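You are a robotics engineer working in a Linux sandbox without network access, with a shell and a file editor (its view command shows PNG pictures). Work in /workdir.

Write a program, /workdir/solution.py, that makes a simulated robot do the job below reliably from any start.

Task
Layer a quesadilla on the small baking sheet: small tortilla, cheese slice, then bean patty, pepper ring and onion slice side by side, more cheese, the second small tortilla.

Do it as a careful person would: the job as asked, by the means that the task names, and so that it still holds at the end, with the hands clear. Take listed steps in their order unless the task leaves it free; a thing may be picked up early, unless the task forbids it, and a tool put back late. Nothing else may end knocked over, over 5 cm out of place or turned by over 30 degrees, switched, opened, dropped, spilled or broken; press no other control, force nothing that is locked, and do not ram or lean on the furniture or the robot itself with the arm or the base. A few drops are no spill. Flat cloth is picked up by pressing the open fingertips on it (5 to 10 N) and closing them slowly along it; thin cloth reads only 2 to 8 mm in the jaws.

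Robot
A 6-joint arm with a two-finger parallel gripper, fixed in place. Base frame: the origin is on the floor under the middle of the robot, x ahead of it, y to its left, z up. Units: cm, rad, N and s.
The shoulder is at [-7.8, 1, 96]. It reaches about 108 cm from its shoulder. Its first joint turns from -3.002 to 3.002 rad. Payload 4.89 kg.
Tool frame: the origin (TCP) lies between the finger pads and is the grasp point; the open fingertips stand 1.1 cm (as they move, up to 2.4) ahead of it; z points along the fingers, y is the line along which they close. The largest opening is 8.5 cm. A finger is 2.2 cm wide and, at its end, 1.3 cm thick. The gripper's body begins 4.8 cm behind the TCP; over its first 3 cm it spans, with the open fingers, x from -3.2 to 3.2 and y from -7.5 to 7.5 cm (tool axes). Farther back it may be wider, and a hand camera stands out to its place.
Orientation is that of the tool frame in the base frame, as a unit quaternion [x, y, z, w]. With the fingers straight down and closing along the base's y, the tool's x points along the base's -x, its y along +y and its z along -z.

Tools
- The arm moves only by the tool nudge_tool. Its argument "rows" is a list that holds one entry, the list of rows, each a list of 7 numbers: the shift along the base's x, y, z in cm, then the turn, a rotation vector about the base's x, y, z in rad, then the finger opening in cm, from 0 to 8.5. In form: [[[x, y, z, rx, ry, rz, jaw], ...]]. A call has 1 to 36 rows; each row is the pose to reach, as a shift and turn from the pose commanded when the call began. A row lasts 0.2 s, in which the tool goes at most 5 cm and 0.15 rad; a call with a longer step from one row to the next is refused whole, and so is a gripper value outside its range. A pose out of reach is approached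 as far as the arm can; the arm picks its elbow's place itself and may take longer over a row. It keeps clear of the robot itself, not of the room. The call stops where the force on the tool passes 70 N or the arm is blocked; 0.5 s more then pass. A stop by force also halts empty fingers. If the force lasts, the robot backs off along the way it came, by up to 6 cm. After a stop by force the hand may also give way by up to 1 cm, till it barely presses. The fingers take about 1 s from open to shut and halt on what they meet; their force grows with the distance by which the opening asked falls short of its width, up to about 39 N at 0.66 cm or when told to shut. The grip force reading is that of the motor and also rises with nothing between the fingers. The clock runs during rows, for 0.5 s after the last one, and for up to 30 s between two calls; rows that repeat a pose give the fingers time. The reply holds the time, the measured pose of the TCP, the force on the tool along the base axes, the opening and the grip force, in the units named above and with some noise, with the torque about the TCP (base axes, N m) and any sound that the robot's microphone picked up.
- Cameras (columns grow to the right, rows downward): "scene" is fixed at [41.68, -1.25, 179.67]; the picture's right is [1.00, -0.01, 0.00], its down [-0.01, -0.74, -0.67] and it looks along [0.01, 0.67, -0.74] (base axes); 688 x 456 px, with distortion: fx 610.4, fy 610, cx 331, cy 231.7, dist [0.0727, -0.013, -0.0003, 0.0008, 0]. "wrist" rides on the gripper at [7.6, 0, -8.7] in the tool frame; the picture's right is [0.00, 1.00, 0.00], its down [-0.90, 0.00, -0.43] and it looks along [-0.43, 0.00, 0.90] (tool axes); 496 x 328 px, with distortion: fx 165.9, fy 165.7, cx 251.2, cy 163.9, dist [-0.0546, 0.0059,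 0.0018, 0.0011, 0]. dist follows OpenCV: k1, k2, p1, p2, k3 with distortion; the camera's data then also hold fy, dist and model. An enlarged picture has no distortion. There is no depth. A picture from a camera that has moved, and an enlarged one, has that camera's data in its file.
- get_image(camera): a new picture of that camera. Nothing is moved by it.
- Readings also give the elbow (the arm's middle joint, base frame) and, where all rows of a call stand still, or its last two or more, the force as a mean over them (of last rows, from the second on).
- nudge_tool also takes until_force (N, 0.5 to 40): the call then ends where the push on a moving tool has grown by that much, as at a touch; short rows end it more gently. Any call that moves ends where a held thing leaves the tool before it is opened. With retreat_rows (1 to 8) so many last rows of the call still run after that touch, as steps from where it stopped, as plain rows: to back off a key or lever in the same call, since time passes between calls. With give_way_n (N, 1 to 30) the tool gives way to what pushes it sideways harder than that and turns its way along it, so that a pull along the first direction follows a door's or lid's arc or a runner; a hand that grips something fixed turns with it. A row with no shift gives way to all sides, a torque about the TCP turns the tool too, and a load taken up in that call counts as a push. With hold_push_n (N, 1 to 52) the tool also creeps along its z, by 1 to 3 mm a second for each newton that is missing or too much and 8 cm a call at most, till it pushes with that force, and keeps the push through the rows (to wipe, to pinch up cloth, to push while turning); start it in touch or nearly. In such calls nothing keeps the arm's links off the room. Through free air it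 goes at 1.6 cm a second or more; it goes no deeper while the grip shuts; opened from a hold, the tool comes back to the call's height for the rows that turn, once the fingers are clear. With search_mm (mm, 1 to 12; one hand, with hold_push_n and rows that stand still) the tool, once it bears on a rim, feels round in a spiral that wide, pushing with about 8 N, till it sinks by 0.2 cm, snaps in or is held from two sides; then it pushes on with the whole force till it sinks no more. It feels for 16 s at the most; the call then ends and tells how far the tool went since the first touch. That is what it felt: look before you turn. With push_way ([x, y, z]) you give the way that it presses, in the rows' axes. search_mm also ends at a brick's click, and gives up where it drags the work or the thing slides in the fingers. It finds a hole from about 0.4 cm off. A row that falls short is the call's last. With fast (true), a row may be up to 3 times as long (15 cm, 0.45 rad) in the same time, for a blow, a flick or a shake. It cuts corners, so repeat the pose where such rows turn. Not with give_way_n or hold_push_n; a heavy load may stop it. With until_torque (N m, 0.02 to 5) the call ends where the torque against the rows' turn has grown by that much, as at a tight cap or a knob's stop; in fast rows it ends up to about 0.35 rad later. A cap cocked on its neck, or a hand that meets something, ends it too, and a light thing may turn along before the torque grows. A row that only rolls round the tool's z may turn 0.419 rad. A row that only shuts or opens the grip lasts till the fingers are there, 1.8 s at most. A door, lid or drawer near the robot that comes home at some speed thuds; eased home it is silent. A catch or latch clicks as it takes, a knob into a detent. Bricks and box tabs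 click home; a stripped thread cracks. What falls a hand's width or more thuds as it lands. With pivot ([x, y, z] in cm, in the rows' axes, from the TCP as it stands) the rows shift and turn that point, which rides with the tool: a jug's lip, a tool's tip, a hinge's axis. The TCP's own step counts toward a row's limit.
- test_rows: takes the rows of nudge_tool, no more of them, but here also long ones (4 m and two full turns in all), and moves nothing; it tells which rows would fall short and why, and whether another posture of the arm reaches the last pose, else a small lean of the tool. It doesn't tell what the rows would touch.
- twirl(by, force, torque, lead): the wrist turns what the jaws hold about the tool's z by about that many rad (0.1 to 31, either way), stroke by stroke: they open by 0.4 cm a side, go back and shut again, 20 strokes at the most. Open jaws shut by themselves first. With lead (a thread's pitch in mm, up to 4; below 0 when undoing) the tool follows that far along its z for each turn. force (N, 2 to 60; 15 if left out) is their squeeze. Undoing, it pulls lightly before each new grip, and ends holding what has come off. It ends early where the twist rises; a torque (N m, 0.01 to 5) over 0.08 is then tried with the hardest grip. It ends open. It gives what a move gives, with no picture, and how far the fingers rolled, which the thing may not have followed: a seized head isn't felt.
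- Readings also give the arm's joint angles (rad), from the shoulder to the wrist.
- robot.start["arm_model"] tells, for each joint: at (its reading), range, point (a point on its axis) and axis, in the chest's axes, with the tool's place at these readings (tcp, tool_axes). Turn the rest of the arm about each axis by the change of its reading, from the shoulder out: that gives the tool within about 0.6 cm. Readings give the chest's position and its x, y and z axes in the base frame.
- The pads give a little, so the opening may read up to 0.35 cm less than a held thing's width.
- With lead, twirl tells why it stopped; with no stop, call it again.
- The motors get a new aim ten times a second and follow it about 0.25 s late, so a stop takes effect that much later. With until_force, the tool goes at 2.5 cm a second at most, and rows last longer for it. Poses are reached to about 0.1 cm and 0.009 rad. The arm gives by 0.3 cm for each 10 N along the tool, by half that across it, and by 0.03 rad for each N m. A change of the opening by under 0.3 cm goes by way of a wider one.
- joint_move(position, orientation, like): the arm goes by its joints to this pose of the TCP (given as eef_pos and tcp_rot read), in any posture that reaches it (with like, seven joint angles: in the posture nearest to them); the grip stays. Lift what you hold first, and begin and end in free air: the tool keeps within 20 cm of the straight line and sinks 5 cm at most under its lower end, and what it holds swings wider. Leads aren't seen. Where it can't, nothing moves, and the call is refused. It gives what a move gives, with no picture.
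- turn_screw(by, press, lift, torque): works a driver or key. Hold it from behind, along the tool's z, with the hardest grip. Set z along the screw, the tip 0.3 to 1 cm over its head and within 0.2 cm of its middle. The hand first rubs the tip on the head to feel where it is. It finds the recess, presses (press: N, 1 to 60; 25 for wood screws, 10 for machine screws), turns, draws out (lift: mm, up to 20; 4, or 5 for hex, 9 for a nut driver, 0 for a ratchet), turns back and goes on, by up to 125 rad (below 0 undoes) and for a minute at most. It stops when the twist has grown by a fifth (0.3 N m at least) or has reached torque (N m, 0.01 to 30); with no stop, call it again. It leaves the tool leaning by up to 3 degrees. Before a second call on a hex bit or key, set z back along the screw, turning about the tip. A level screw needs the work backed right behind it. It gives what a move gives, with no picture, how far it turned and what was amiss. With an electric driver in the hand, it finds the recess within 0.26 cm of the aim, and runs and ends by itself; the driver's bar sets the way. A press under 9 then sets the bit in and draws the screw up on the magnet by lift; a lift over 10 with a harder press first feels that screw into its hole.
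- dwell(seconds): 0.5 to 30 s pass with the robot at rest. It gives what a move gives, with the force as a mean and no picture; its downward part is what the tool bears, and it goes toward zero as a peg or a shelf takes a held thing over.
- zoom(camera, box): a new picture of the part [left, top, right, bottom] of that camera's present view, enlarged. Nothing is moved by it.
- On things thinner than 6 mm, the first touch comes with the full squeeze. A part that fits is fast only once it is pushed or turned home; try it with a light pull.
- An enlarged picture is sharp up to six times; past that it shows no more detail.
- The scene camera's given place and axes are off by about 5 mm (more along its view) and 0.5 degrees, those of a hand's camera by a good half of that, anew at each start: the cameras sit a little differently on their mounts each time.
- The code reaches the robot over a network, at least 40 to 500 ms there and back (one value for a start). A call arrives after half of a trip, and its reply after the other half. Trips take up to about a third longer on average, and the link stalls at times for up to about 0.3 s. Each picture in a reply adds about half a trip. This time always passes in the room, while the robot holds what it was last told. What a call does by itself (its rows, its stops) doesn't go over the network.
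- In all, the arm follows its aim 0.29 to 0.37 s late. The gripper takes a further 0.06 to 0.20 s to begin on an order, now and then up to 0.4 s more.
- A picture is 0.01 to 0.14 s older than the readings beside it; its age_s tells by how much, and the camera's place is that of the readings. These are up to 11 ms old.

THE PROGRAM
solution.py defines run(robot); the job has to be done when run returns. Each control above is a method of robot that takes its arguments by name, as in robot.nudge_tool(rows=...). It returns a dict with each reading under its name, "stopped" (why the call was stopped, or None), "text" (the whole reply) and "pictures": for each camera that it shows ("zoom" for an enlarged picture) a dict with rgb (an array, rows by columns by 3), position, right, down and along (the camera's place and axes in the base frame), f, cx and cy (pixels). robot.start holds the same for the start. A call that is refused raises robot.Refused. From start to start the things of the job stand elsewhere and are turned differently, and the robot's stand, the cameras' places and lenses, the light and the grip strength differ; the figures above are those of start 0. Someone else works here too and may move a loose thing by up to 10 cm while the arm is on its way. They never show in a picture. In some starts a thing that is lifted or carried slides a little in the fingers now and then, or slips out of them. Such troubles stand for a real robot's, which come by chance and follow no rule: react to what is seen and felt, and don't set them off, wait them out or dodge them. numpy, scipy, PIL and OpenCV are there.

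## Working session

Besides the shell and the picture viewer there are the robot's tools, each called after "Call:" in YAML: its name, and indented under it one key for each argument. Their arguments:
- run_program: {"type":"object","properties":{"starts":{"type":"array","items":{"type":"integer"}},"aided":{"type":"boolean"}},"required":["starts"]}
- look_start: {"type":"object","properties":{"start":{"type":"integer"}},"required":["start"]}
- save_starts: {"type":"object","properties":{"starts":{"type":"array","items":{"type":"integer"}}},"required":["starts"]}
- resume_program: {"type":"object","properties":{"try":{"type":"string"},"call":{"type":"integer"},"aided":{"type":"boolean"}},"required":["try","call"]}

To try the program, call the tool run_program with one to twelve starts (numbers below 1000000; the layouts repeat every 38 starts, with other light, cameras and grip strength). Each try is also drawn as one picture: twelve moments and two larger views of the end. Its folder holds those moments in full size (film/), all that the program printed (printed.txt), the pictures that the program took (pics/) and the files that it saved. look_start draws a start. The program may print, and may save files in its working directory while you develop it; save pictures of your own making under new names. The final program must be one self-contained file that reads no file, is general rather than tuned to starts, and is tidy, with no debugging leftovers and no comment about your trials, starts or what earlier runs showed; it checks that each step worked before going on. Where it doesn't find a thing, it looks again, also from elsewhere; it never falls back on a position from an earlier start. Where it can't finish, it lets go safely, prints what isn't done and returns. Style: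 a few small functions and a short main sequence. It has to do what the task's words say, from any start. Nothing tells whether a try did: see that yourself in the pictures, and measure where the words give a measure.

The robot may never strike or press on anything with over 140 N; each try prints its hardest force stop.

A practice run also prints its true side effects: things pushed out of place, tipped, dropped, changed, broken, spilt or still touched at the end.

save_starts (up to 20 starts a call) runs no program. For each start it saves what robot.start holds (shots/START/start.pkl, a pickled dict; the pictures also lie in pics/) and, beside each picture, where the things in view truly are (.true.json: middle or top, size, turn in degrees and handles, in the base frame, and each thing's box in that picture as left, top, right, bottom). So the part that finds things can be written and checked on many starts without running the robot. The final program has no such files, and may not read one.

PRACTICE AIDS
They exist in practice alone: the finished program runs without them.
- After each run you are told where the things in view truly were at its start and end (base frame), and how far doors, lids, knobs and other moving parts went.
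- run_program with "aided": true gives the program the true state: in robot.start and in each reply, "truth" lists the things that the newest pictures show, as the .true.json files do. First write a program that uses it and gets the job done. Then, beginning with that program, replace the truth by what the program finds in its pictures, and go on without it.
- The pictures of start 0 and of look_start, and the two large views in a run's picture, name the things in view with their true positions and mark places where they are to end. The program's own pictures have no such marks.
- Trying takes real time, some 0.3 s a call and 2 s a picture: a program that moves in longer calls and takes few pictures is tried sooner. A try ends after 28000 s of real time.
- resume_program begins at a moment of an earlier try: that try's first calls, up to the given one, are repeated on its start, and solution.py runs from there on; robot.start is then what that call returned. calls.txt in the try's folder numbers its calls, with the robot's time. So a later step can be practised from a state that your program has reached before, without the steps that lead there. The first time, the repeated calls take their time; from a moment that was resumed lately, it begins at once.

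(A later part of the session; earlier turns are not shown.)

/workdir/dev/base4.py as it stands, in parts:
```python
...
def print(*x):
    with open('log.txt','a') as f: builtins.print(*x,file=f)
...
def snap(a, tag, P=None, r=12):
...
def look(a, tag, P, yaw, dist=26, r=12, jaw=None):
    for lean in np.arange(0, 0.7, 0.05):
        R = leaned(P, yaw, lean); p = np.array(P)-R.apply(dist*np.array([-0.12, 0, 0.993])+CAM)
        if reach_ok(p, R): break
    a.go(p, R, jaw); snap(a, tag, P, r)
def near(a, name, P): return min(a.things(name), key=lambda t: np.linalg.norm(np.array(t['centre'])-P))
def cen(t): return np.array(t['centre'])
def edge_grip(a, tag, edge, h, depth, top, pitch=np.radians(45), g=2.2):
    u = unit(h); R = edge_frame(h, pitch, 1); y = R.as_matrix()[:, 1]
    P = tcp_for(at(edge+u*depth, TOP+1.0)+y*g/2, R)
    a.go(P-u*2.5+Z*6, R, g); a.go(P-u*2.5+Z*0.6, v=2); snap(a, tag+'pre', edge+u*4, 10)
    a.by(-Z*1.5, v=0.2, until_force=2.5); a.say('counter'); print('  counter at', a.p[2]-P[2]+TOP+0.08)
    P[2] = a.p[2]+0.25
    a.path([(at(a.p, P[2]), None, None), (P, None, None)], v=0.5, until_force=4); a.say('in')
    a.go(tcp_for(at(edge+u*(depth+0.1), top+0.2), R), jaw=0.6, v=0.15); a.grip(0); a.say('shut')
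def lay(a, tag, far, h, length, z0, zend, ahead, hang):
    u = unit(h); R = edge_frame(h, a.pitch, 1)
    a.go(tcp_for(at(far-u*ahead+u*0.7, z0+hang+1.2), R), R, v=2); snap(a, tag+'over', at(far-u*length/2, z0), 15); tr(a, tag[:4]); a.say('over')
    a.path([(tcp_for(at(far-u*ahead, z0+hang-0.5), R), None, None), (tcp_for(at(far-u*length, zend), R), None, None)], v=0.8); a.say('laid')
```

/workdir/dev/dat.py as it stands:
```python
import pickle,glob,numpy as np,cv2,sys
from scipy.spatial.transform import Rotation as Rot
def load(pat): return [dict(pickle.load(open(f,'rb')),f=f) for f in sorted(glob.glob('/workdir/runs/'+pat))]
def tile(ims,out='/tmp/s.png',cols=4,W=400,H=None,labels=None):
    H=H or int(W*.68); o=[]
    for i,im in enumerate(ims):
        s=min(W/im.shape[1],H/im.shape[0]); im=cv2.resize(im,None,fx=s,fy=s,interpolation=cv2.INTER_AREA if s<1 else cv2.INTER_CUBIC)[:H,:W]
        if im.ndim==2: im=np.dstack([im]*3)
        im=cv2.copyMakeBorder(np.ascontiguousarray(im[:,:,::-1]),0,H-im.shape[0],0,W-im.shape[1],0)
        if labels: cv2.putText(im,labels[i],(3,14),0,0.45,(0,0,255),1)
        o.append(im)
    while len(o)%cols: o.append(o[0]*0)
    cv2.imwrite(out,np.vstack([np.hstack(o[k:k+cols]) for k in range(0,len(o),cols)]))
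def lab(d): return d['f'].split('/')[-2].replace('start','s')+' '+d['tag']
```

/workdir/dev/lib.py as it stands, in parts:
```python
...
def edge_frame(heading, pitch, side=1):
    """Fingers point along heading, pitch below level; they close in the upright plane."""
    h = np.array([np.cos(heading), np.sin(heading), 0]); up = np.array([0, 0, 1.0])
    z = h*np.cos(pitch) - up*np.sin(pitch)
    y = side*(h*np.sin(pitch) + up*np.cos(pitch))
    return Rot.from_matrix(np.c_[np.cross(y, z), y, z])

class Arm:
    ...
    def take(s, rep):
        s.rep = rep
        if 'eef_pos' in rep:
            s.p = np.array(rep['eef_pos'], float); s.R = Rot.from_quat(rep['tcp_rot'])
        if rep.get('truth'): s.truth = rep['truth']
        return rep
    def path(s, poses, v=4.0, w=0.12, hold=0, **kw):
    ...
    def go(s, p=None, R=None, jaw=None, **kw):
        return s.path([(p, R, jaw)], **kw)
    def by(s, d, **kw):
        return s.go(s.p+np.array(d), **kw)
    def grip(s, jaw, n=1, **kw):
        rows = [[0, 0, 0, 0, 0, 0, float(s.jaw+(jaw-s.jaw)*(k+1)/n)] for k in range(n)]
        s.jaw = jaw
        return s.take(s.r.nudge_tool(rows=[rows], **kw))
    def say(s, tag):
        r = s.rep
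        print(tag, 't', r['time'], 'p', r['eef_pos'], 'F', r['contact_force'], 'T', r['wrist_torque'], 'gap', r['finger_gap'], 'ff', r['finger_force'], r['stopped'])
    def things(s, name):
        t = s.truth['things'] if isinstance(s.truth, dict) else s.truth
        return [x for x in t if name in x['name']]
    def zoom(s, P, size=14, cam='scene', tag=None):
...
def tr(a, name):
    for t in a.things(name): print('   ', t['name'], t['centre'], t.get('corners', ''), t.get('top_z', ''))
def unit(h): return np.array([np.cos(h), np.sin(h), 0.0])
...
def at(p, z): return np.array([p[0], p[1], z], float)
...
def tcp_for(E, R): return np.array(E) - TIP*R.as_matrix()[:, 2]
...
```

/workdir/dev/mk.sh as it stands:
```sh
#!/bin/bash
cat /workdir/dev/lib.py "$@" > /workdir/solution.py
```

View /tmp/s.png

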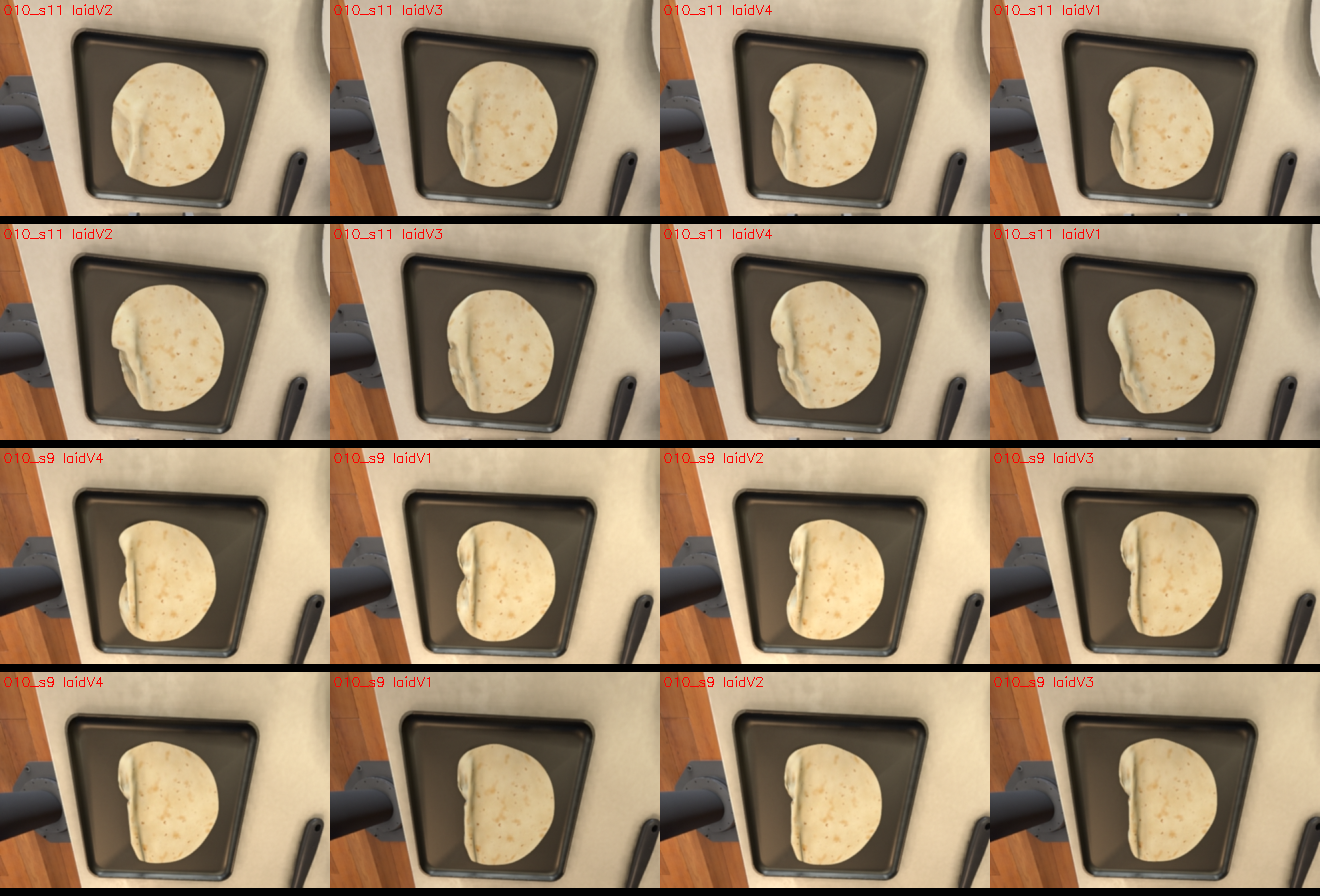

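```bash
cd /workdir; sed -i 's/P\[2\] = a.p\[2\]+0.25/P[2] = a.p[2]+0.12/' dev/base4.py; cat > dev/e7.py <<'E'
def run(robot):
    a = Arm(robot); a.seen = {}
    S = cen(a.things('sheet')[0]); c = cen(a.things('tortilla')[-1]); c0 = cen(a.things('tortilla')[0])
    H = np.radians(45); u = unit(H); side = H-np.pi/2
    V = {'40.7': (90, 3, 2.6), '48.1': (90, 1.5, 3.2), '36.3': (60, 3, 2.6), '50.6': (45, 2, 2.2)}[str(S[0])]
    R = edge_frame(H, np.radians(V[0])); g = c-u*2
    a.go(tcp_for(at(g, 101), R), R, 0.4); a.go(tcp_for(at(g, 95), R))
    a.by([0, 0, -2.5], v=0.2, until_force=2); a.say('touch')
    a.by(-u*V[2], v=0.2, hold_push_n=V[1], push_way=[0, 0, -1]); a.say('drag')
    a.by(Z*4)
    look(a, 'slid', c, side, 24, 12); T = sorted(a.things('tort'), key=lambda t: t['top_z']); tr(a, 'tort')
    print(V, 'bottom', cen(T[0])-c0, 'top', cen(T[-1])-c); c = cen(T[-1])
    edge_grip(a, 'tort2', c-u*8.1, H, 1.3, 93.3); snap(a, 'shut', c-u*7, 5)
    a.path([(a.p+Z*4+u*1, None, None), (a.p+Z*17+u*6, None, None)], v=1.5); a.say('lift'); a.pitch = np.radians(45)
    lay(a, 'tort2', S+u*8.4, H, 14.9, 92.0, 93.3, 1.6, 14.5)
    a.go(a.p+(u+Z)*0.45, jaw=1.5, v=0.2); a.by(-u*1.8+Z*1.0, v=0.5); a.by(Z*5)
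    look(a, 'laid', at(S, 92), side, 28, 13, 3); t = near(a, 'tortilla', S); c = cen(t); S = cen(a.things('sheet')[0])
    print(V, 'off', round((c-S)@u, 1), round((c-S)@unit(H+np.pi/2), 1), 'top', t['top_z'], 'sheet', S)
E
dev/mk.sh dev/base4.py dev/e7.py
```

```text
(no output)
```

Call:
run_program:
  starts: [9,11,14,15]
  aided: true

```text
start 9: the program ran to its end; ended at 42 s after 24 calls; force stops 0; side effects: none; picture: runs/011_start9/film.png
truly, at the start (base frame, cm): small tortilla middle [20.3, 70.3, 93.3]; small tortilla middle [20.9, 70.4, 93.5]; cheese slice middle [51.8, 35.4, 93.0]; cheese slice middle [57.8, 27.9, 93.0]; red pepper ring middle [61.7, 45.2, 93.5], turned -32.0 degrees; onion slice middle [61.2, 36.7, 93.5], turned -52.0 degrees; black bean patty middle [69.5, 35.3, 93.5], turned -52.0 degrees; small baking sheet middle [40.7, 51.8, 92.3], turned -47.0 degrees
truly, at the end (base frame, cm): small tortilla middle [20.3, 70.3, 93.3]; small tortilla middle [19.1, 68.6, 93.3]; cheese slice middle [51.8, 35.4, 93.0]; cheese slice middle [57.8, 27.9, 93.0]; red pepper ring middle [61.7, 45.2, 93.5], turned -32.0 degrees; onion slice middle [61.2, 36.7, 93.5], turned -52.0 degrees; black bean patty middle [69.5, 35.3, 93.5], turned -52.0 degrees; small baking sheet middle [40.3, 51.3, 92.3], turned -48.0 degrees; chopping board middle [60.3, 36.0, 92.2], turned -52.0 degrees; turner middle [68.7, 54.6, 92.5], turned -45.0 degrees; cereal bowl middle [68.6, 72.2, 94.9], turned -45.0 degrees; serving plate middle [50.7, 86.1, 92.7], turned -45.0 degrees
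truly, parts that move: narrow cupboard drawer slides from 0 (shut) to 475 (open) mm: 0 at the start, 0 to 0 on the way, 0 at the end; left wide cupboard door turns from 0 (shut) to 108 (open) degrees: 0 at the start, 0 to 0 on the way, 0 at the end

start 11: the program ran to its end; ended at 44 s after 24 calls; force stops 0; side effects: none; picture: runs/011_start11/film.png
truly, at the start (base frame, cm): small tortilla middle [30.6, 72.0, 93.3]; small tortilla middle [30.8, 72.5, 93.5]; cheese slice middle [56.0, 35.5, 93.0]; cheese slice middle [62.9, 28.8, 93.0]; red pepper ring middle [64.6, 46.5, 93.5], turned -24.0 degrees; onion slice middle [65.2, 38.1, 93.5], turned -44.0 degrees; black bean patty middle [73.6, 37.7, 93.5], turned -44.0 degrees; small baking sheet middle [48.1, 53.9, 92.3], turned -50.0 degrees
truly, at the end (base frame, cm): small tortilla middle [30.6, 72.0, 93.3]; small tortilla middle [28.7, 70.3, 93.3]; cheese slice middle [56.0, 35.5, 93.0]; cheese slice middle [62.9, 28.8, 93.0]; red pepper ring middle [64.6, 46.5, 93.5], turned -24.0 degrees; onion slice middle [65.2, 38.1, 93.5], turned -44.0 degrees; black bean patty middle [73.6, 37.7, 93.5], turned -44.0 degrees; small baking sheet middle [47.5, 53.3, 92.3], turned -50.0 degrees; chopping board middle [64.3, 37.2, 92.2], turned -44.0 degrees; turner middle [75.8, 54.6, 92.5], turned -45.0 degrees; cereal bowl middle [75.6, 72.2, 94.9], turned -45.0 degrees; serving plate middle [57.8, 86.1, 92.7], turned -45.0 degrees
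truly, parts that move: narrow cupboard drawer slides from 0 (shut) to 475 (open) mm: 0 at the start, 0 to 0 on the way, 0 at the end; left wide cupboard door turns from 0 (shut) to 108 (open) degrees: 0 at the start, 0 to 0 on the way, 0 at the end

start 14: the program ran to its end; ended at 44 s after 24 calls; force stops 0; side effects: none; picture: runs/011_start14/film.png
truly, at the start (base frame, cm): small tortilla middle [16.2, 75.6, 93.3]; small tortilla middle [16.6, 76.1, 93.5]; cheese slice middle [45.1, 43.2, 93.0]; cheese slice middle [51.4, 36.0, 93.0]; red pepper ring middle [54.5, 53.5, 93.5], turned -29.0 degrees; onion slice middle [54.4, 45.0, 93.5], turned -49.0 degrees; black bean patty middle [62.8, 44.0, 93.5], turned -49.0 degrees; small baking sheet middle [36.3, 65.1, 92.3], turned -35.0 degrees
truly, at the end (base frame, cm): small tortilla middle [16.2, 75.6, 93.3]; small tortilla middle [35.8, 64.7, 92.0]; cheese slice middle [45.1, 43.2, 93.0]; cheese slice middle [51.4, 36.0, 93.0]; red pepper ring middle [54.5, 53.5, 93.5], turned -29.0 degrees; onion slice middle [54.4, 45.0, 93.5], turned -49.0 degrees; black bean patty middle [62.8, 44.0, 93.5], turned -49.0 degrees; small baking sheet middle [35.7, 64.5, 92.3], turned -34.0 degrees; chopping board middle [53.5, 44.2, 92.2], turned -49.0 degrees; turner middle [65.2, 65.2, 92.5], turned -45.0 degrees; cereal bowl middle [65.1, 82.7, 94.9], turned -45.0 degrees; serving plate middle [47.2, 96.7, 92.7], turned -45.0 degrees
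truly, parts that move: narrow cupboard drawer slides from 0 (shut) to 475 (open) mm: 0 at the start, 0 to 0 on the way, 0 at the end; left wide cupboard door turns from 0 (shut) to 108 (open) degrees: 0 at the start, 0 to 0 on the way, 0 at the end

start 15: the program ran to its end; ended at 44 s after 24 calls; force stops 0; side effects: none; picture: runs/011_start15/film.png
truly, at the start (base frame, cm): small tortilla middle [36.0, 79.2, 93.3]; small tortilla middle [36.6, 79.3, 93.5]; cheese slice middle [60.7, 40.9, 93.0]; cheese slice middle [63.6, 31.8, 93.0]; red pepper ring middle [73.4, 46.5, 93.5], turned -52.0 degrees; onion slice middle [70.0, 38.8, 93.5], turned -72.0 degrees; black bean patty middle [77.3, 34.5, 93.5], turned -72.0 degrees; small baking sheet middle [50.6, 58.0, 92.3], turned -40.0 degrees
truly, at the end (base frame, cm): small tortilla middle [36.0, 79.2, 93.3]; small tortilla middle [35.1, 77.8, 93.4]; cheese slice middle [60.7, 40.9, 93.0]; cheese slice middle [63.6, 31.8, 93.0]; onion slice middle [70.0, 38.8, 93.5], turned -72.0 degrees; black bean patty middle [77.3, 34.5, 93.5], turned -72.0 degrees; small baking sheet middle [50.1, 57.6, 92.3], turned -40.0 degrees; chopping board middle [68.9, 38.5, 92.2], turned -72.0 degrees; turner middle [79.3, 58.2, 92.5], turned -45.0 degrees; cereal bowl middle [79.2, 75.7, 94.9], turned -45.0 degrees; serving plate middle [61.3, 89.7, 92.7], turned -45.0 degrees
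truly, parts that move: narrow cupboard drawer slides from 0 (shut) to 475 (open) mm: 0 at the start, 0 to 0 on the way, 0 at the end; left wide cupboard door turns from 0 (shut) to 108 (open) degrees: 0 at the start, 0 to 0 on the way, 0 at the end
```

```bash
cd /workdir; grep -hE "^\(|^shut|^drag|moved" runs/011*/log.txt | cut -c1-110; python3 - <<'E'
import sys; sys.path.insert(0,'dev')
from dat import *
D=load('011*/d*.pkl'); tile([d['pic']['rgb'] for d in D],labels=[lab(d) for d in D],W=320,cols=5)
E
```

```text
drag t 10.2 p [27.43, 68.91, 96.07] F [1.2, 0.5, 1.4] T [0.04, 0.0, -0.02] gap 0.48 ff 0.1 None
(90, 1.5, 3.2) bottom [0. 0. 0.] top [-2.1 -2.2 -0.2]
shut t 24.2 p [22.75, 64.34, 95.06] F [-0.5, 0.2, 0.2] T [0.0, -0.02, -0.04] gap 0.0 ff 27.5 None
  moved laid small baking sheet [48.1, 53.9, 92.3] [47.5, 53.3, 92.3] 0
(90, 1.5, 3.2) off 1.3 25.2 top 93.5 sheet [47.5 53.3 92.3]
drag t 9.4 p [12.41, 71.85, 96.0] F [0.8, 1.0, 2.0] T [0.02, -0.03, 0.0] gap 0.45 ff 0.0 None
(60, 3, 2.6) bottom [0. 0. 0.] top [-1.5 -1.6 -0.1]
shut t 23.6 p [9.16, 68.48, 95.21] F [0.9, 0.1, -0.4] T [0.01, 0.03, 0.01] gap 0.29 ff 43.1 None
  moved laid small baking sheet [36.3, 65.1, 92.3] [35.7, 64.5, 92.3] 0
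(60, 3, 2.6) off 0.2 0.1 top 92.6 sheet [35.7 64.5 92.3]
drag t 10.9 p [32.37, 75.03, 96.0] F [0.5, 0.2, 2.6] T [0.0, -0.04, 0.0] gap 0.34 ff 0.1 None
(45, 2, 2.2) bottom [0. 0. 0.] top [-1.5 -1.5 -0.1]
shut t 25.1 p [29.22, 71.89, 95.15] F [-0.5, 0.6, 1.1] T [-0.03, 0.0, 0.0] gap 0.01 ff 28.1 None
  moved laid small baking sheet [50.6, 58.0, 92.3] [50.1, 57.6, 92.3] 0
(45, 2, 2.2) off 3.7 24.9 top 93.6 sheet [50.1 57.6 92.3]
drag t 9.2 p [17.76, 67.33, 96.06] F [0.9, 0.4, 3.2] T [0.03, -0.04, 0.0] gap 0.38 ff 0.2 None
(90, 3, 2.6) bottom [0. 0. 0.] top [-1.8 -1.8 -0.2]
shut t 22.3 p [13.15, 62.59, 95.17] F [0.2, -0.1, -0.1] T [-0.01, 0.01, 0.03] gap 0.0 ff 31.1 None
  moved laid small baking sheet [40.7, 51.8, 92.3] [40.3, 51.3, 92.3] 0
(90, 3, 2.6) off -2.8 27.2 top 93.7 sheet [40.3 51.3 92.3]
```

View /tmp/s.png

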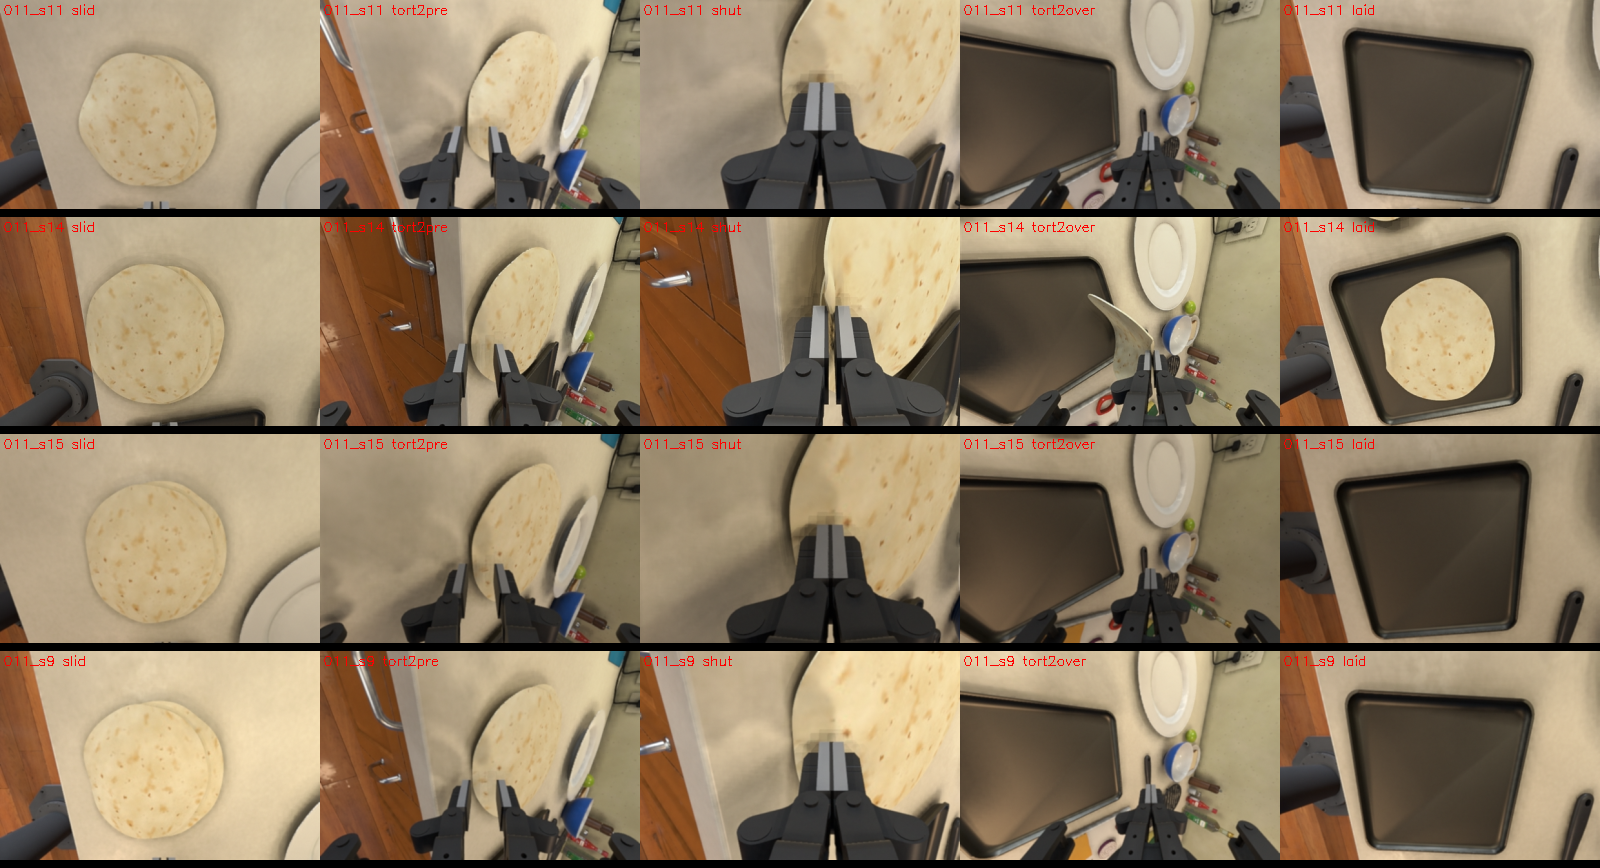

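```bash
cd /workdir; cat > dev/e8.py <<'E'
def run(robot):
    a = Arm(robot); a.seen = {}
    T = a.things('tortilla')[-1]; c = cen(T); c0 = cen(a.things('tortilla')[0])
    u = unit(np.radians(45))
    k = np.array(T['corners']); i = np.argmin(k@u); d = at(c-k[i], 0); H = np.arctan2(d[1], d[0]); u = unit(H)
    R = edge_frame(H, np.radians(90)); g = c
    a.go(tcp_for(at(g, 101), R), R, 0.4); a.go(tcp_for(at(g, 95), R)); snap(a, 'x')
    a.by([0, 0, -2.5], v=0.2, until_force=2)
    o = []
    for n in range(9):
        r = a.by(-u*0.35, v=0.12, hold_push_n=2, push_way=[0, 0, -1])
        T = max(a.things('tort'), key=lambda t: t['centre'][2]+0.01*np.linalg.norm(cen(t)-c0)); T = a.things('tort')[-1]
        e = min(np.array(T['corners']), key=lambda p: p@u)
        o.append(f"({(c-cen(T))@u:.1f} r{((c+c0)/2-e)@u:.1f} z{e[2]})")
    a.take(robot.dwell(seconds=10)); e = min(np.array(a.things('tort')[-1]['corners']), key=lambda p: p@u)
    builtins.print(round(np.degrees(H)), ' '.join(o), e[2])
E
dev/mk.sh dev/base4.py dev/e8.py
```

```text
(no output)
```

Call:
run_program:
  starts: [9,24]
  aided: true

```text
start 9: the program ran to its end; ended at 28 s after 14 calls; force stops 0; side effects: q tortilla is still touched; picture: runs/012_start9/film.png
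truly, at the start (base frame, cm): small tortilla middle [20.3, 70.3, 93.3]; small tortilla middle [20.9, 70.4, 93.5]; cheese slice middle [51.8, 35.4, 93.0]; cheese slice middle [57.8, 27.9, 93.0]; red pepper ring middle [61.7, 45.2, 93.5], turned -32.0 degrees; onion slice middle [61.2, 36.7, 93.5], turned -52.0 degrees; black bean patty middle [69.5, 35.3, 93.5], turned -52.0 degrees; small baking sheet middle [40.7, 51.8, 92.3], turned -47.0 degrees
truly, at the end (base frame, cm): small tortilla middle [20.3, 70.3, 93.3]; small tortilla middle [18.1, 69.5, 93.3]; cheese slice middle [51.8, 35.4, 93.0]; cheese slice middle [57.8, 27.9, 93.0]; red pepper ring middle [61.7, 45.2, 93.5], turned -32.0 degrees; onion slice middle [61.2, 36.7, 93.5], turned -52.0 degrees; black bean patty middle [69.5, 35.3, 93.5], turned -52.0 degrees; small baking sheet middle [40.7, 51.8, 92.3], turned -47.0 degrees; narrow cupboard drawer middle [20.3, 85.4, 77.8], slid to 0.0 (shut 0.0, open 47.5); serving plate middle [50.7, 86.1, 92.7], turned -45.0 degrees
truly, parts that move: narrow cupboard drawer slides from 0 (shut) to 475 (open) mm: 0 at the start, 0 to 0 on the way, 0 at the end
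17 (0.3 r8.4 z93.3) (0.6 r7.1 z93.3) (1.0 r8.6 z93.1) (1.3 r7.7 z93.0) (1.7 r8.1 z92.9) (2.0 r8.4 z92.8) (2.3 r8.0 z92.7) (2.6 r9.6 z92.6) (2.9 r10.9 z92.2) 92.1

start 24: the program ran to its end; ended at 30 s after 14 calls; force stops 0; side effects: q tortilla is still touched; picture: runs/012_start24/film.png
truly, at the start (base frame, cm): small tortilla middle [33.5, 65.6, 93.3]; small tortilla middle [33.9, 66.0, 93.5]; cheese slice middle [55.3, 26.2, 93.0]; cheese slice middle [61.0, 18.4, 93.0]; red pepper ring middle [65.6, 35.6, 93.5], turned -34.0 degrees; onion slice middle [64.8, 27.2, 93.5], turned -54.0 degrees; black bean patty middle [73.0, 25.4, 93.5], turned -54.0 degrees; small baking sheet middle [46.1, 44.9, 92.3], turned -48.0 degrees; round board middle [33.7, 65.8, 92.4], turned -48.0 degrees
truly, at the end (base frame, cm): small tortilla middle [33.5, 65.6, 93.3]; small tortilla middle [31.8, 63.7, 93.2]; cheese slice middle [55.3, 26.2, 93.0]; cheese slice middle [61.0, 18.4, 93.0]; red pepper ring middle [65.6, 35.6, 93.5], turned -34.0 degrees; onion slice middle [64.8, 27.2, 93.5], turned -54.0 degrees; black bean patty middle [73.0, 25.4, 93.5], turned -54.0 degrees; small baking sheet middle [46.1, 44.9, 92.3], turned -48.0 degrees; round board middle [33.7, 65.8, 92.4], turned -48.0 degrees; narrow cupboard drawer middle [27.4, 78.3, 77.8], slid to 0.0 (shut 0.0, open 47.5); serving plate middle [57.8, 79.1, 92.7], turned -45.0 degrees; cereal bowl middle [75.6, 65.1, 94.9], turned -45.0 degrees
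truly, parts that move: narrow cupboard drawer slides from 0 (shut) to 475 (open) mm: 0 at the start, 0 to 0 on the way, 0 at the end
47 (0.4 r8.4 z93.3) (0.6 r7.1 z93.3) (1.1 r7.5 z93.1) (1.3 r7.8 z93.0) (1.7 r8.2 z92.9) (2.1 r8.3 z92.8) (2.3 r8.1 z92.7) (2.7 r10.2 z92.5) (3.1 r11.1 z92.1) 92.0
```

```bash
cd /workdir; cat > dev/e9.py <<'E'
def run(robot):
    a = Arm(robot); a.seen = {}
    c = cen(a.things('tortilla')[-1])
    H = np.radians(45); u = unit(H)
    R = edge_frame(H, np.radians(90))
    a.go(tcp_for(at(c, 101), R), R, 0.4); a.go(tcp_for(at(c, 95), R))
    a.by([0, 0, -2.5], v=0.2, until_force=2)
    a.by(-u*2.0, v=0.2, hold_push_n=2, push_way=[0, 0, -1]); a.by(Z*4); snap(a, 'x')
    c = cen(a.things('tortilla')[-1]); edge = c-u*8.1; g = 2.2; depth = 1.3
    R = edge_frame(H, np.radians(45), 1); y = R.as_matrix()[:, 1]
    P = tcp_for(at(edge+u*depth, TOP+1.0)+y*g/2, R)
    a.go(P-u*2.5+Z*6, R, g); a.go(P-u*2.5+Z*0.6, v=2)
    a.by(-Z*1.5, v=0.2, until_force=2.5); P[2] = a.p[2]+0.12; a.say('counter')
    for d in (1.8, 1.2, 0.6, 0):
        a.go(P-u*d, v=0.4); a.zoom(at(edge, 92.7), 4.5); a.say('in')
    E = tcp_for(at(edge+u*(depth+0.1), 93.5), R); p0 = a.p
    for f in (0.33, 0.66, 1):
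        a.go(p0+(E-p0)*f, jaw=2.2-1.6*f, v=0.15); a.zoom(at(edge, 92.7), 4.5)
    a.grip(0); a.say('shut'); a.by(Z*2); a.zoom(at(edge, 92.7), 4.5)
E
dev/mk.sh dev/base4.py dev/e9.py
```

```text
(no output)
```

Call:
run_program:
  starts: [24]
  aided: true

```text
start 24: the program ran to its end; ended at 36 s after 26 calls; force stops 0; side effects: q tortilla is still touched; picture: runs/013_start24/film.png
truly, at the start (base frame, cm): small tortilla middle [33.5, 65.6, 93.3]; small tortilla middle [33.9, 66.0, 93.5]; cheese slice middle [55.3, 26.2, 93.0]; cheese slice middle [61.0, 18.4, 93.0]; red pepper ring middle [65.6, 35.6, 93.5], turned -34.0 degrees; onion slice middle [64.8, 27.2, 93.5], turned -54.0 degrees; black bean patty middle [73.0, 25.4, 93.5], turned -54.0 degrees; small baking sheet middle [46.1, 44.9, 92.3], turned -48.0 degrees; round board middle [33.7, 65.8, 92.4], turned -48.0 degrees
truly, at the end (base frame, cm): small tortilla middle [33.2, 65.3, 93.6]; small tortilla middle [31.9, 64.0, 94.0]; cheese slice middle [55.3, 26.2, 93.0]; cheese slice middle [61.0, 18.4, 93.0]; red pepper ring middle [65.6, 35.6, 93.5], turned -34.0 degrees; onion slice middle [64.8, 27.2, 93.5], turned -54.0 degrees; black bean patty middle [73.0, 25.4, 93.5], turned -54.0 degrees; small baking sheet middle [46.1, 44.9, 92.3], turned -48.0 degrees; round board middle [33.7, 65.8, 92.4], turned -48.0 degrees; narrow cupboard drawer middle [27.4, 78.3, 77.8], slid to 0.0 (shut 0.0, open 47.5); serving plate middle [57.8, 79.1, 92.7], turned -45.0 degrees
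truly, parts that move: narrow cupboard drawer slides from 0 (shut) to 475 (open) mm: 0 at the start, 0 to 0 on the way, 0 at the end
```

```bash
cd /workdir; cut -c1-100 runs/013*/log.txt; python3 - <<'E'
import sys; sys.path.insert(0,'dev')
from dat import *
tile([cv2.imread(f)[:,:,::-1] for f in sorted(glob.glob('runs/013*/pics/*zoom.png'))])
E
```

```text
counter t 16.4 p [25.25, 57.55, 94.65] F [0.8, 1.0, 1.0] T [0.01, 0.03, -0.03] gap 2.17 ff 0.0 stopp
in t 17.6 p [25.83, 58.0, 94.8] F [1.4, -0.4, -0.6] T [0.03, 0.01, 0.0] gap 2.21 ff 0.0 None
in t 19.2 p [26.12, 58.39, 94.67] F [0.7, 0.5, -0.1] T [-0.03, 0.05, -0.03] gap 2.21 ff 0.1 None
in t 20.8 p [26.6, 58.83, 94.76] F [0.6, -0.9, -0.3] T [-0.01, 0.01, -0.01] gap 2.21 ff 0.1 None
in t 22.3 p [27.09, 59.18, 94.82] F [-0.2, 1.0, -0.4] T [0.02, 0.02, -0.01] gap 2.21 ff 0.1 None
shut t 34.9 p [26.52, 58.63, 95.23] F [0.6, 0.1, 0.6] T [-0.02, 0.02, -0.02] gap 0.44 ff 2.8 None
```

View /tmp/s.png

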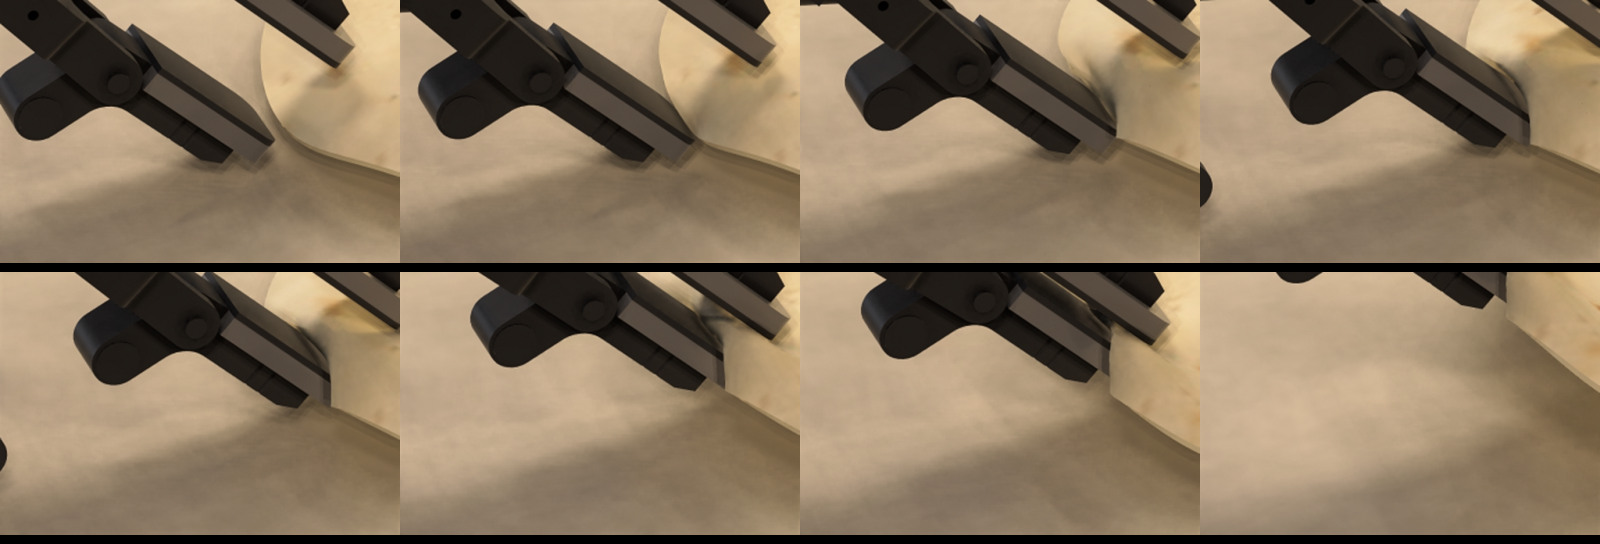

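```bash
cd /workdir; grep -h "^laid" runs/011*/log.txt | cut -c1-100; cat > dev/e10.py <<'E'
def scoop(a, edge, h, top):
    u = unit(h); R = edge_frame(h, np.radians(45), 1); y = R.as_matrix()[:, 1]; g = 2.0
    def P(d, z, g=g): return tcp_for(at(edge+u*d, z)+y*g/2, R)
    a.go(P(-1.5, 99), R, g); a.go(P(-1.5, 93), v=2)
    a.by(-Z*1.5, v=0.2, until_force=2.5); z = 92.18+a.p[2]-P(0, 92.18)[2]
    a.path([(P(-1.2, z+0.12), None, None), (P(0.25, z+0.12), None, None), (P(0.6, z+0.9), None, None), (P(0.8, z+1.7), None, None), (P(1.6, z+2.1), None, None)], v=0.2)
    snap(a, 'under', edge, 5)
    a.go(P(1.6, z+2.1, 0.5), jaw=0.5, v=0.2); a.grip(0); a.say('shut')
def run(robot):
    a = Arm(robot); a.seen = {}
    S = cen(a.things('sheet')[0]); c = cen(a.things('tortilla')[-1]); c0 = cen(a.things('tortilla')[0])
    H = np.radians(45); u = unit(H); side = H-np.pi/2
    R = edge_frame(H, np.radians(80)); g = c-u*2
    a.go(tcp_for(at(g, 101), R), R, 0.4); a.go(tcp_for(at(g, 95), R))
    a.by([0, 0, -2.5], v=0.2, until_force=2)
    a.by(-u*(1.05+(c-c0)@u), v=0.2, hold_push_n=2, push_way=[0, 0, -1])
    a.by(Z*4)
    look(a, 'slid', c, side, 22, 11); T = a.things('tort')
    print('bottom', cen(T[0])-c0, 'top', cen(T[-1])-c); c = cen(T[-1])
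    scoop(a, c-u*8.15, H, 93.3)
    a.path([(a.p+Z*4+u*1, None, None), (a.p+Z*16+u*5, None, None)], v=1.5); a.say('lift'); a.pitch = np.radians(45); snap(a, 'held')
    R = a.R
    a.go(tcp_for(at(S+u*7.5, 107.7), R), v=2)
    a.path([(tcp_for(at(S+u*6.8, 106), R), None, None), (tcp_for(at(S-u*3.5, 96.2), R), None, None)], v=0.8)
    for k in range(1, 5):
        a.go(tcp_for(at(S-u*(3.5+k*.75), 96.2-k*.7), R), v=0.4); print('  step', k, cen(a.things('sheet')[0])-S, a.rep['contact_force'])
    a.zoom(at(S-u*10, 94), 9)
    a.go(a.p+(u+Z)*0.45, jaw=1.5, v=0.2); print('  open', cen(a.things('sheet')[0])-S); a.by(-u*1.8+Z*1.0, v=0.5); print('  back', cen(a.things('sheet')[0])-S); a.by(Z*5)
    look(a, 'laid', at(S, 92), side, 28, 13, 3); t = near(a, 'tortilla', S); c = cen(t); S = cen(a.things('sheet')[0])
    print('off', round((c-S)@u, 1), round((c-S)@unit(H+np.pi/2), 1), 'top', t['top_z'], 'sheet', S)
E
dev/mk.sh dev/base4.py dev/e10.py
```

```text
laid t 37.4 p [42.27, 48.12, 94.87] F [-0.6, 1.3, 3.3] T [-0.01, 0.07, -0.01] gap 0.0 ff 27.3 None
laid t 36.8 p [30.37, 59.25, 95.08] F [0.6, 1.3, 5.2] T [-0.1, 0.07, 0.01] gap 0.29 ff 43.0 None
laid t 37.6 p [44.69, 52.14, 95.05] F [0.2, 0.3, 1.0] T [0.0, -0.02, 0.0] gap 0.01 ff 27.9 None
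laid t 35.2 p [34.91, 46.08, 95.05] F [0.3, -0.8, -0.8] T [-0.02, 0.01, 0.02] gap 0.0 ff 30.8 None
```

Call:
run_program:
  starts: [9,15,24]
  aided: true

```text
start 9: the program ran to its end; ended at 47 s after 28 calls; force stops 0; side effects: none; picture: runs/014_start9/film.png
truly, at the start (base frame, cm): small tortilla middle [20.3, 70.3, 93.3]; small tortilla middle [20.9, 70.4, 93.5]; cheese slice middle [51.8, 35.4, 93.0]; cheese slice middle [57.8, 27.9, 93.0]; red pepper ring middle [61.7, 45.2, 93.5], turned -32.0 degrees; onion slice middle [61.2, 36.7, 93.5], turned -52.0 degrees; black bean patty middle [69.5, 35.3, 93.5], turned -52.0 degrees; small baking sheet middle [40.7, 51.8, 92.3], turned -47.0 degrees
truly, at the end (base frame, cm): small tortilla middle [20.3, 70.3, 93.3]; small tortilla middle [40.3, 51.1, 92.2]; cheese slice middle [51.8, 35.4, 93.0]; cheese slice middle [57.8, 27.9, 93.0]; red pepper ring middle [61.7, 45.2, 93.5], turned -32.0 degrees; onion slice middle [61.2, 36.7, 93.5], turned -52.0 degrees; black bean patty middle [69.5, 35.3, 93.5], turned -52.0 degrees; small baking sheet middle [40.5, 51.6, 92.3], turned -47.0 degrees; chopping board middle [60.3, 36.0, 92.2], turned -52.0 degrees; turner middle [68.7, 54.6, 92.5], turned -45.0 degrees; cereal bowl middle [68.6, 72.2, 94.9], turned -45.0 degrees; serving plate middle [50.7, 86.1, 92.7], turned -45.0 degrees
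truly, parts that move: narrow cupboard drawer slides from 0 (shut) to 475 (open) mm: 0 at the start, 0 to 0 on the way, 0 at the end; left wide cupboard door turns from 0 (shut) to 108 (open) degrees: 0 at the start, 0 to 0 on the way, 0 at the end

start 15: the program ran to its end; ended at 51 s after 28 calls; force stops 0; side effects: none; picture: runs/014_start15/film.png
truly, at the start (base frame, cm): small tortilla middle [36.0, 79.2, 93.3]; small tortilla middle [36.6, 79.3, 93.5]; cheese slice middle [60.7, 40.9, 93.0]; cheese slice middle [63.6, 31.8, 93.0]; red pepper ring middle [73.4, 46.5, 93.5], turned -52.0 degrees; onion slice middle [70.0, 38.8, 93.5], turned -72.0 degrees; black bean patty middle [77.3, 34.5, 93.5], turned -72.0 degrees; small baking sheet middle [50.6, 58.0, 92.3], turned -40.0 degrees
truly, at the end (base frame, cm): small tortilla middle [36.0, 79.2, 93.3]; small tortilla middle [50.2, 57.1, 92.0]; cheese slice middle [60.7, 40.9, 93.0]; cheese slice middle [63.6, 31.8, 93.0]; onion slice middle [70.0, 38.8, 93.5], turned -72.0 degrees; black bean patty middle [77.3, 34.5, 93.5], turned -72.0 degrees; small baking sheet middle [50.2, 57.6, 92.3], turned -40.0 degrees; chopping board middle [68.9, 38.5, 92.2], turned -72.0 degrees; turner middle [79.3, 58.2, 92.5], turned -45.0 degrees; cereal bowl middle [79.2, 75.7, 94.9], turned -45.0 degrees; serving plate middle [61.3, 89.7, 92.7], turned -45.0 degrees
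truly, parts that move: narrow cupboard drawer slides from 0 (shut) to 475 (open) mm: 0 at the start, 0 to 0 on the way, 0 at the end; left wide cupboard door turns from 0 (shut) to 108 (open) degrees: 0 at the start, 0 to 0 on the way, 0 at the end

start 24: the program ran to its end; ended at 53 s after 28 calls; force stops 0; side effects: none; picture: runs/014_start24/film.png
truly, at the start (base frame, cm): small tortilla middle [33.5, 65.6, 93.3]; small tortilla middle [33.9, 66.0, 93.5]; cheese slice middle [55.3, 26.2, 93.0]; cheese slice middle [61.0, 18.4, 93.0]; red pepper ring middle [65.6, 35.6, 93.5], turned -34.0 degrees; onion slice middle [64.8, 27.2, 93.5], turned -54.0 degrees; black bean patty middle [73.0, 25.4, 93.5], turned -54.0 degrees; small baking sheet middle [46.1, 44.9, 92.3], turned -48.0 degrees; round board middle [33.7, 65.8, 92.4], turned -48.0 degrees
truly, at the end (base frame, cm): small tortilla middle [33.5, 65.6, 93.3]; small tortilla middle [45.7, 44.6, 92.2]; cheese slice middle [55.3, 26.2, 93.0]; cheese slice middle [61.0, 18.4, 93.0]; red pepper ring middle [65.6, 35.6, 93.5], turned -34.0 degrees; onion slice middle [64.8, 27.2, 93.5], turned -54.0 degrees; black bean patty middle [73.0, 25.4, 93.5], turned -54.0 degrees; small baking sheet middle [45.8, 44.5, 92.3], turned -47.0 degrees; chopping board middle [63.8, 26.4, 92.2], turned -54.0 degrees; turner middle [75.8, 47.5, 92.5], turned -45.0 degrees; round board middle [33.7, 65.8, 92.4], turned -48.0 degrees; cereal bowl middle [75.6, 65.1, 94.9], turned -45.0 degrees; serving plate middle [57.8, 79.1, 92.7], turned -45.0 degrees
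truly, parts that move: narrow cupboard drawer slides from 0 (shut) to 475 (open) mm: 0 at the start, 0 to 0 on the way, 0 at the end; left wide cupboard door turns from 0 (shut) to 108 (open) degrees: 0 at the start, 0 to 0 on the way, 0 at the end
```

```bash
cd /workdir; cat runs/014*/log.txt | cut -c1-100 | grep -v ^lift; python3 - <<'E'
import sys; sys.path.insert(0,'dev')
from dat import *
tile([cv2.imread(f)[:,:,::-1] for f in sorted(glob.glob('runs/014*/pics/*.png')) if '/000' not in f],W=320,cols=5)
E
```

```text
bottom [0. 0. 0.] top [-1. -1.  0.]
shut t 26.9 p [29.96, 72.61, 96.29] F [-0.7, 0.7, -0.7] T [-0.01, -0.01, 0.0] gap 0.14 ff 34.0 None
  step 1 [0. 0. 0.] [-0.7, -1.1, -0.2]
  step 2 [0. 0. 0.] [0.4, -0.1, 0.4]
  step 3 [0. 0. 0.] [-1.2, -0.5, 0.7]
  step 4 [-0.1 -0.1  0. ] [-0.2, -0.3, 0.0]
  open [-0.4 -0.4  0. ]
  back [-0.4 -0.4  0. ]
  moved laid small baking sheet [50.6, 58.0, 92.3] [50.2, 57.6, 92.3] 0
off -0.4 -0.4 top 92.2 sheet [50.2 57.6 92.3]
bottom [0. 0. 0.] top [-1.1 -1.   0. ]
shut t 27.1 p [27.1, 59.3, 96.24] F [0.1, 0.6, -0.3] T [-0.04, 0.0, 0.0] gap 0.17 ff 19.0 None
  step 1 [0. 0. 0.] [0.2, 1.0, 0.2]
  step 2 [0. 0. 0.] [0.7, -0.5, 1.0]
  step 3 [0. 0. 0.] [0.6, -0.4, 0.1]
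  step 4 [-0.1 -0.2  0. ] [0.2, 0.3, 0.6]
  open [-0.3 -0.4  0. ]
  back [-0.3 -0.4  0. ]
  moved laid small baking sheet [46.1, 44.9, 92.3] [45.8, 44.5, 92.3] 0
off 0.0 0.1 top 93.6 sheet [45.8 44.5 92.3]
bottom [0. 0. 0.] top [-1.1 -1.1  0. ]
shut t 24.4 p [14.07, 63.63, 96.23] F [-0.2, 0.2, -0.5] T [0.02, -0.03, 0.0] gap 0.11 ff 27.2 None
  step 1 [0. 0. 0.] [-0.5, -0.3, 0.3]
  step 2 [0. 0. 0.] [0.5, 0.2, 0.6]
  step 3 [0. 0. 0.] [0.4, -0.6, 0.2]
  step 4 [ 0.  -0.1  0. ] [1.3, 0.9, -0.1]
  open [-0.2 -0.2  0. ]
  back [-0.2 -0.2  0. ]
off -0.5 -0.2 top 93.4 sheet [40.5 51.6 92.3]
```

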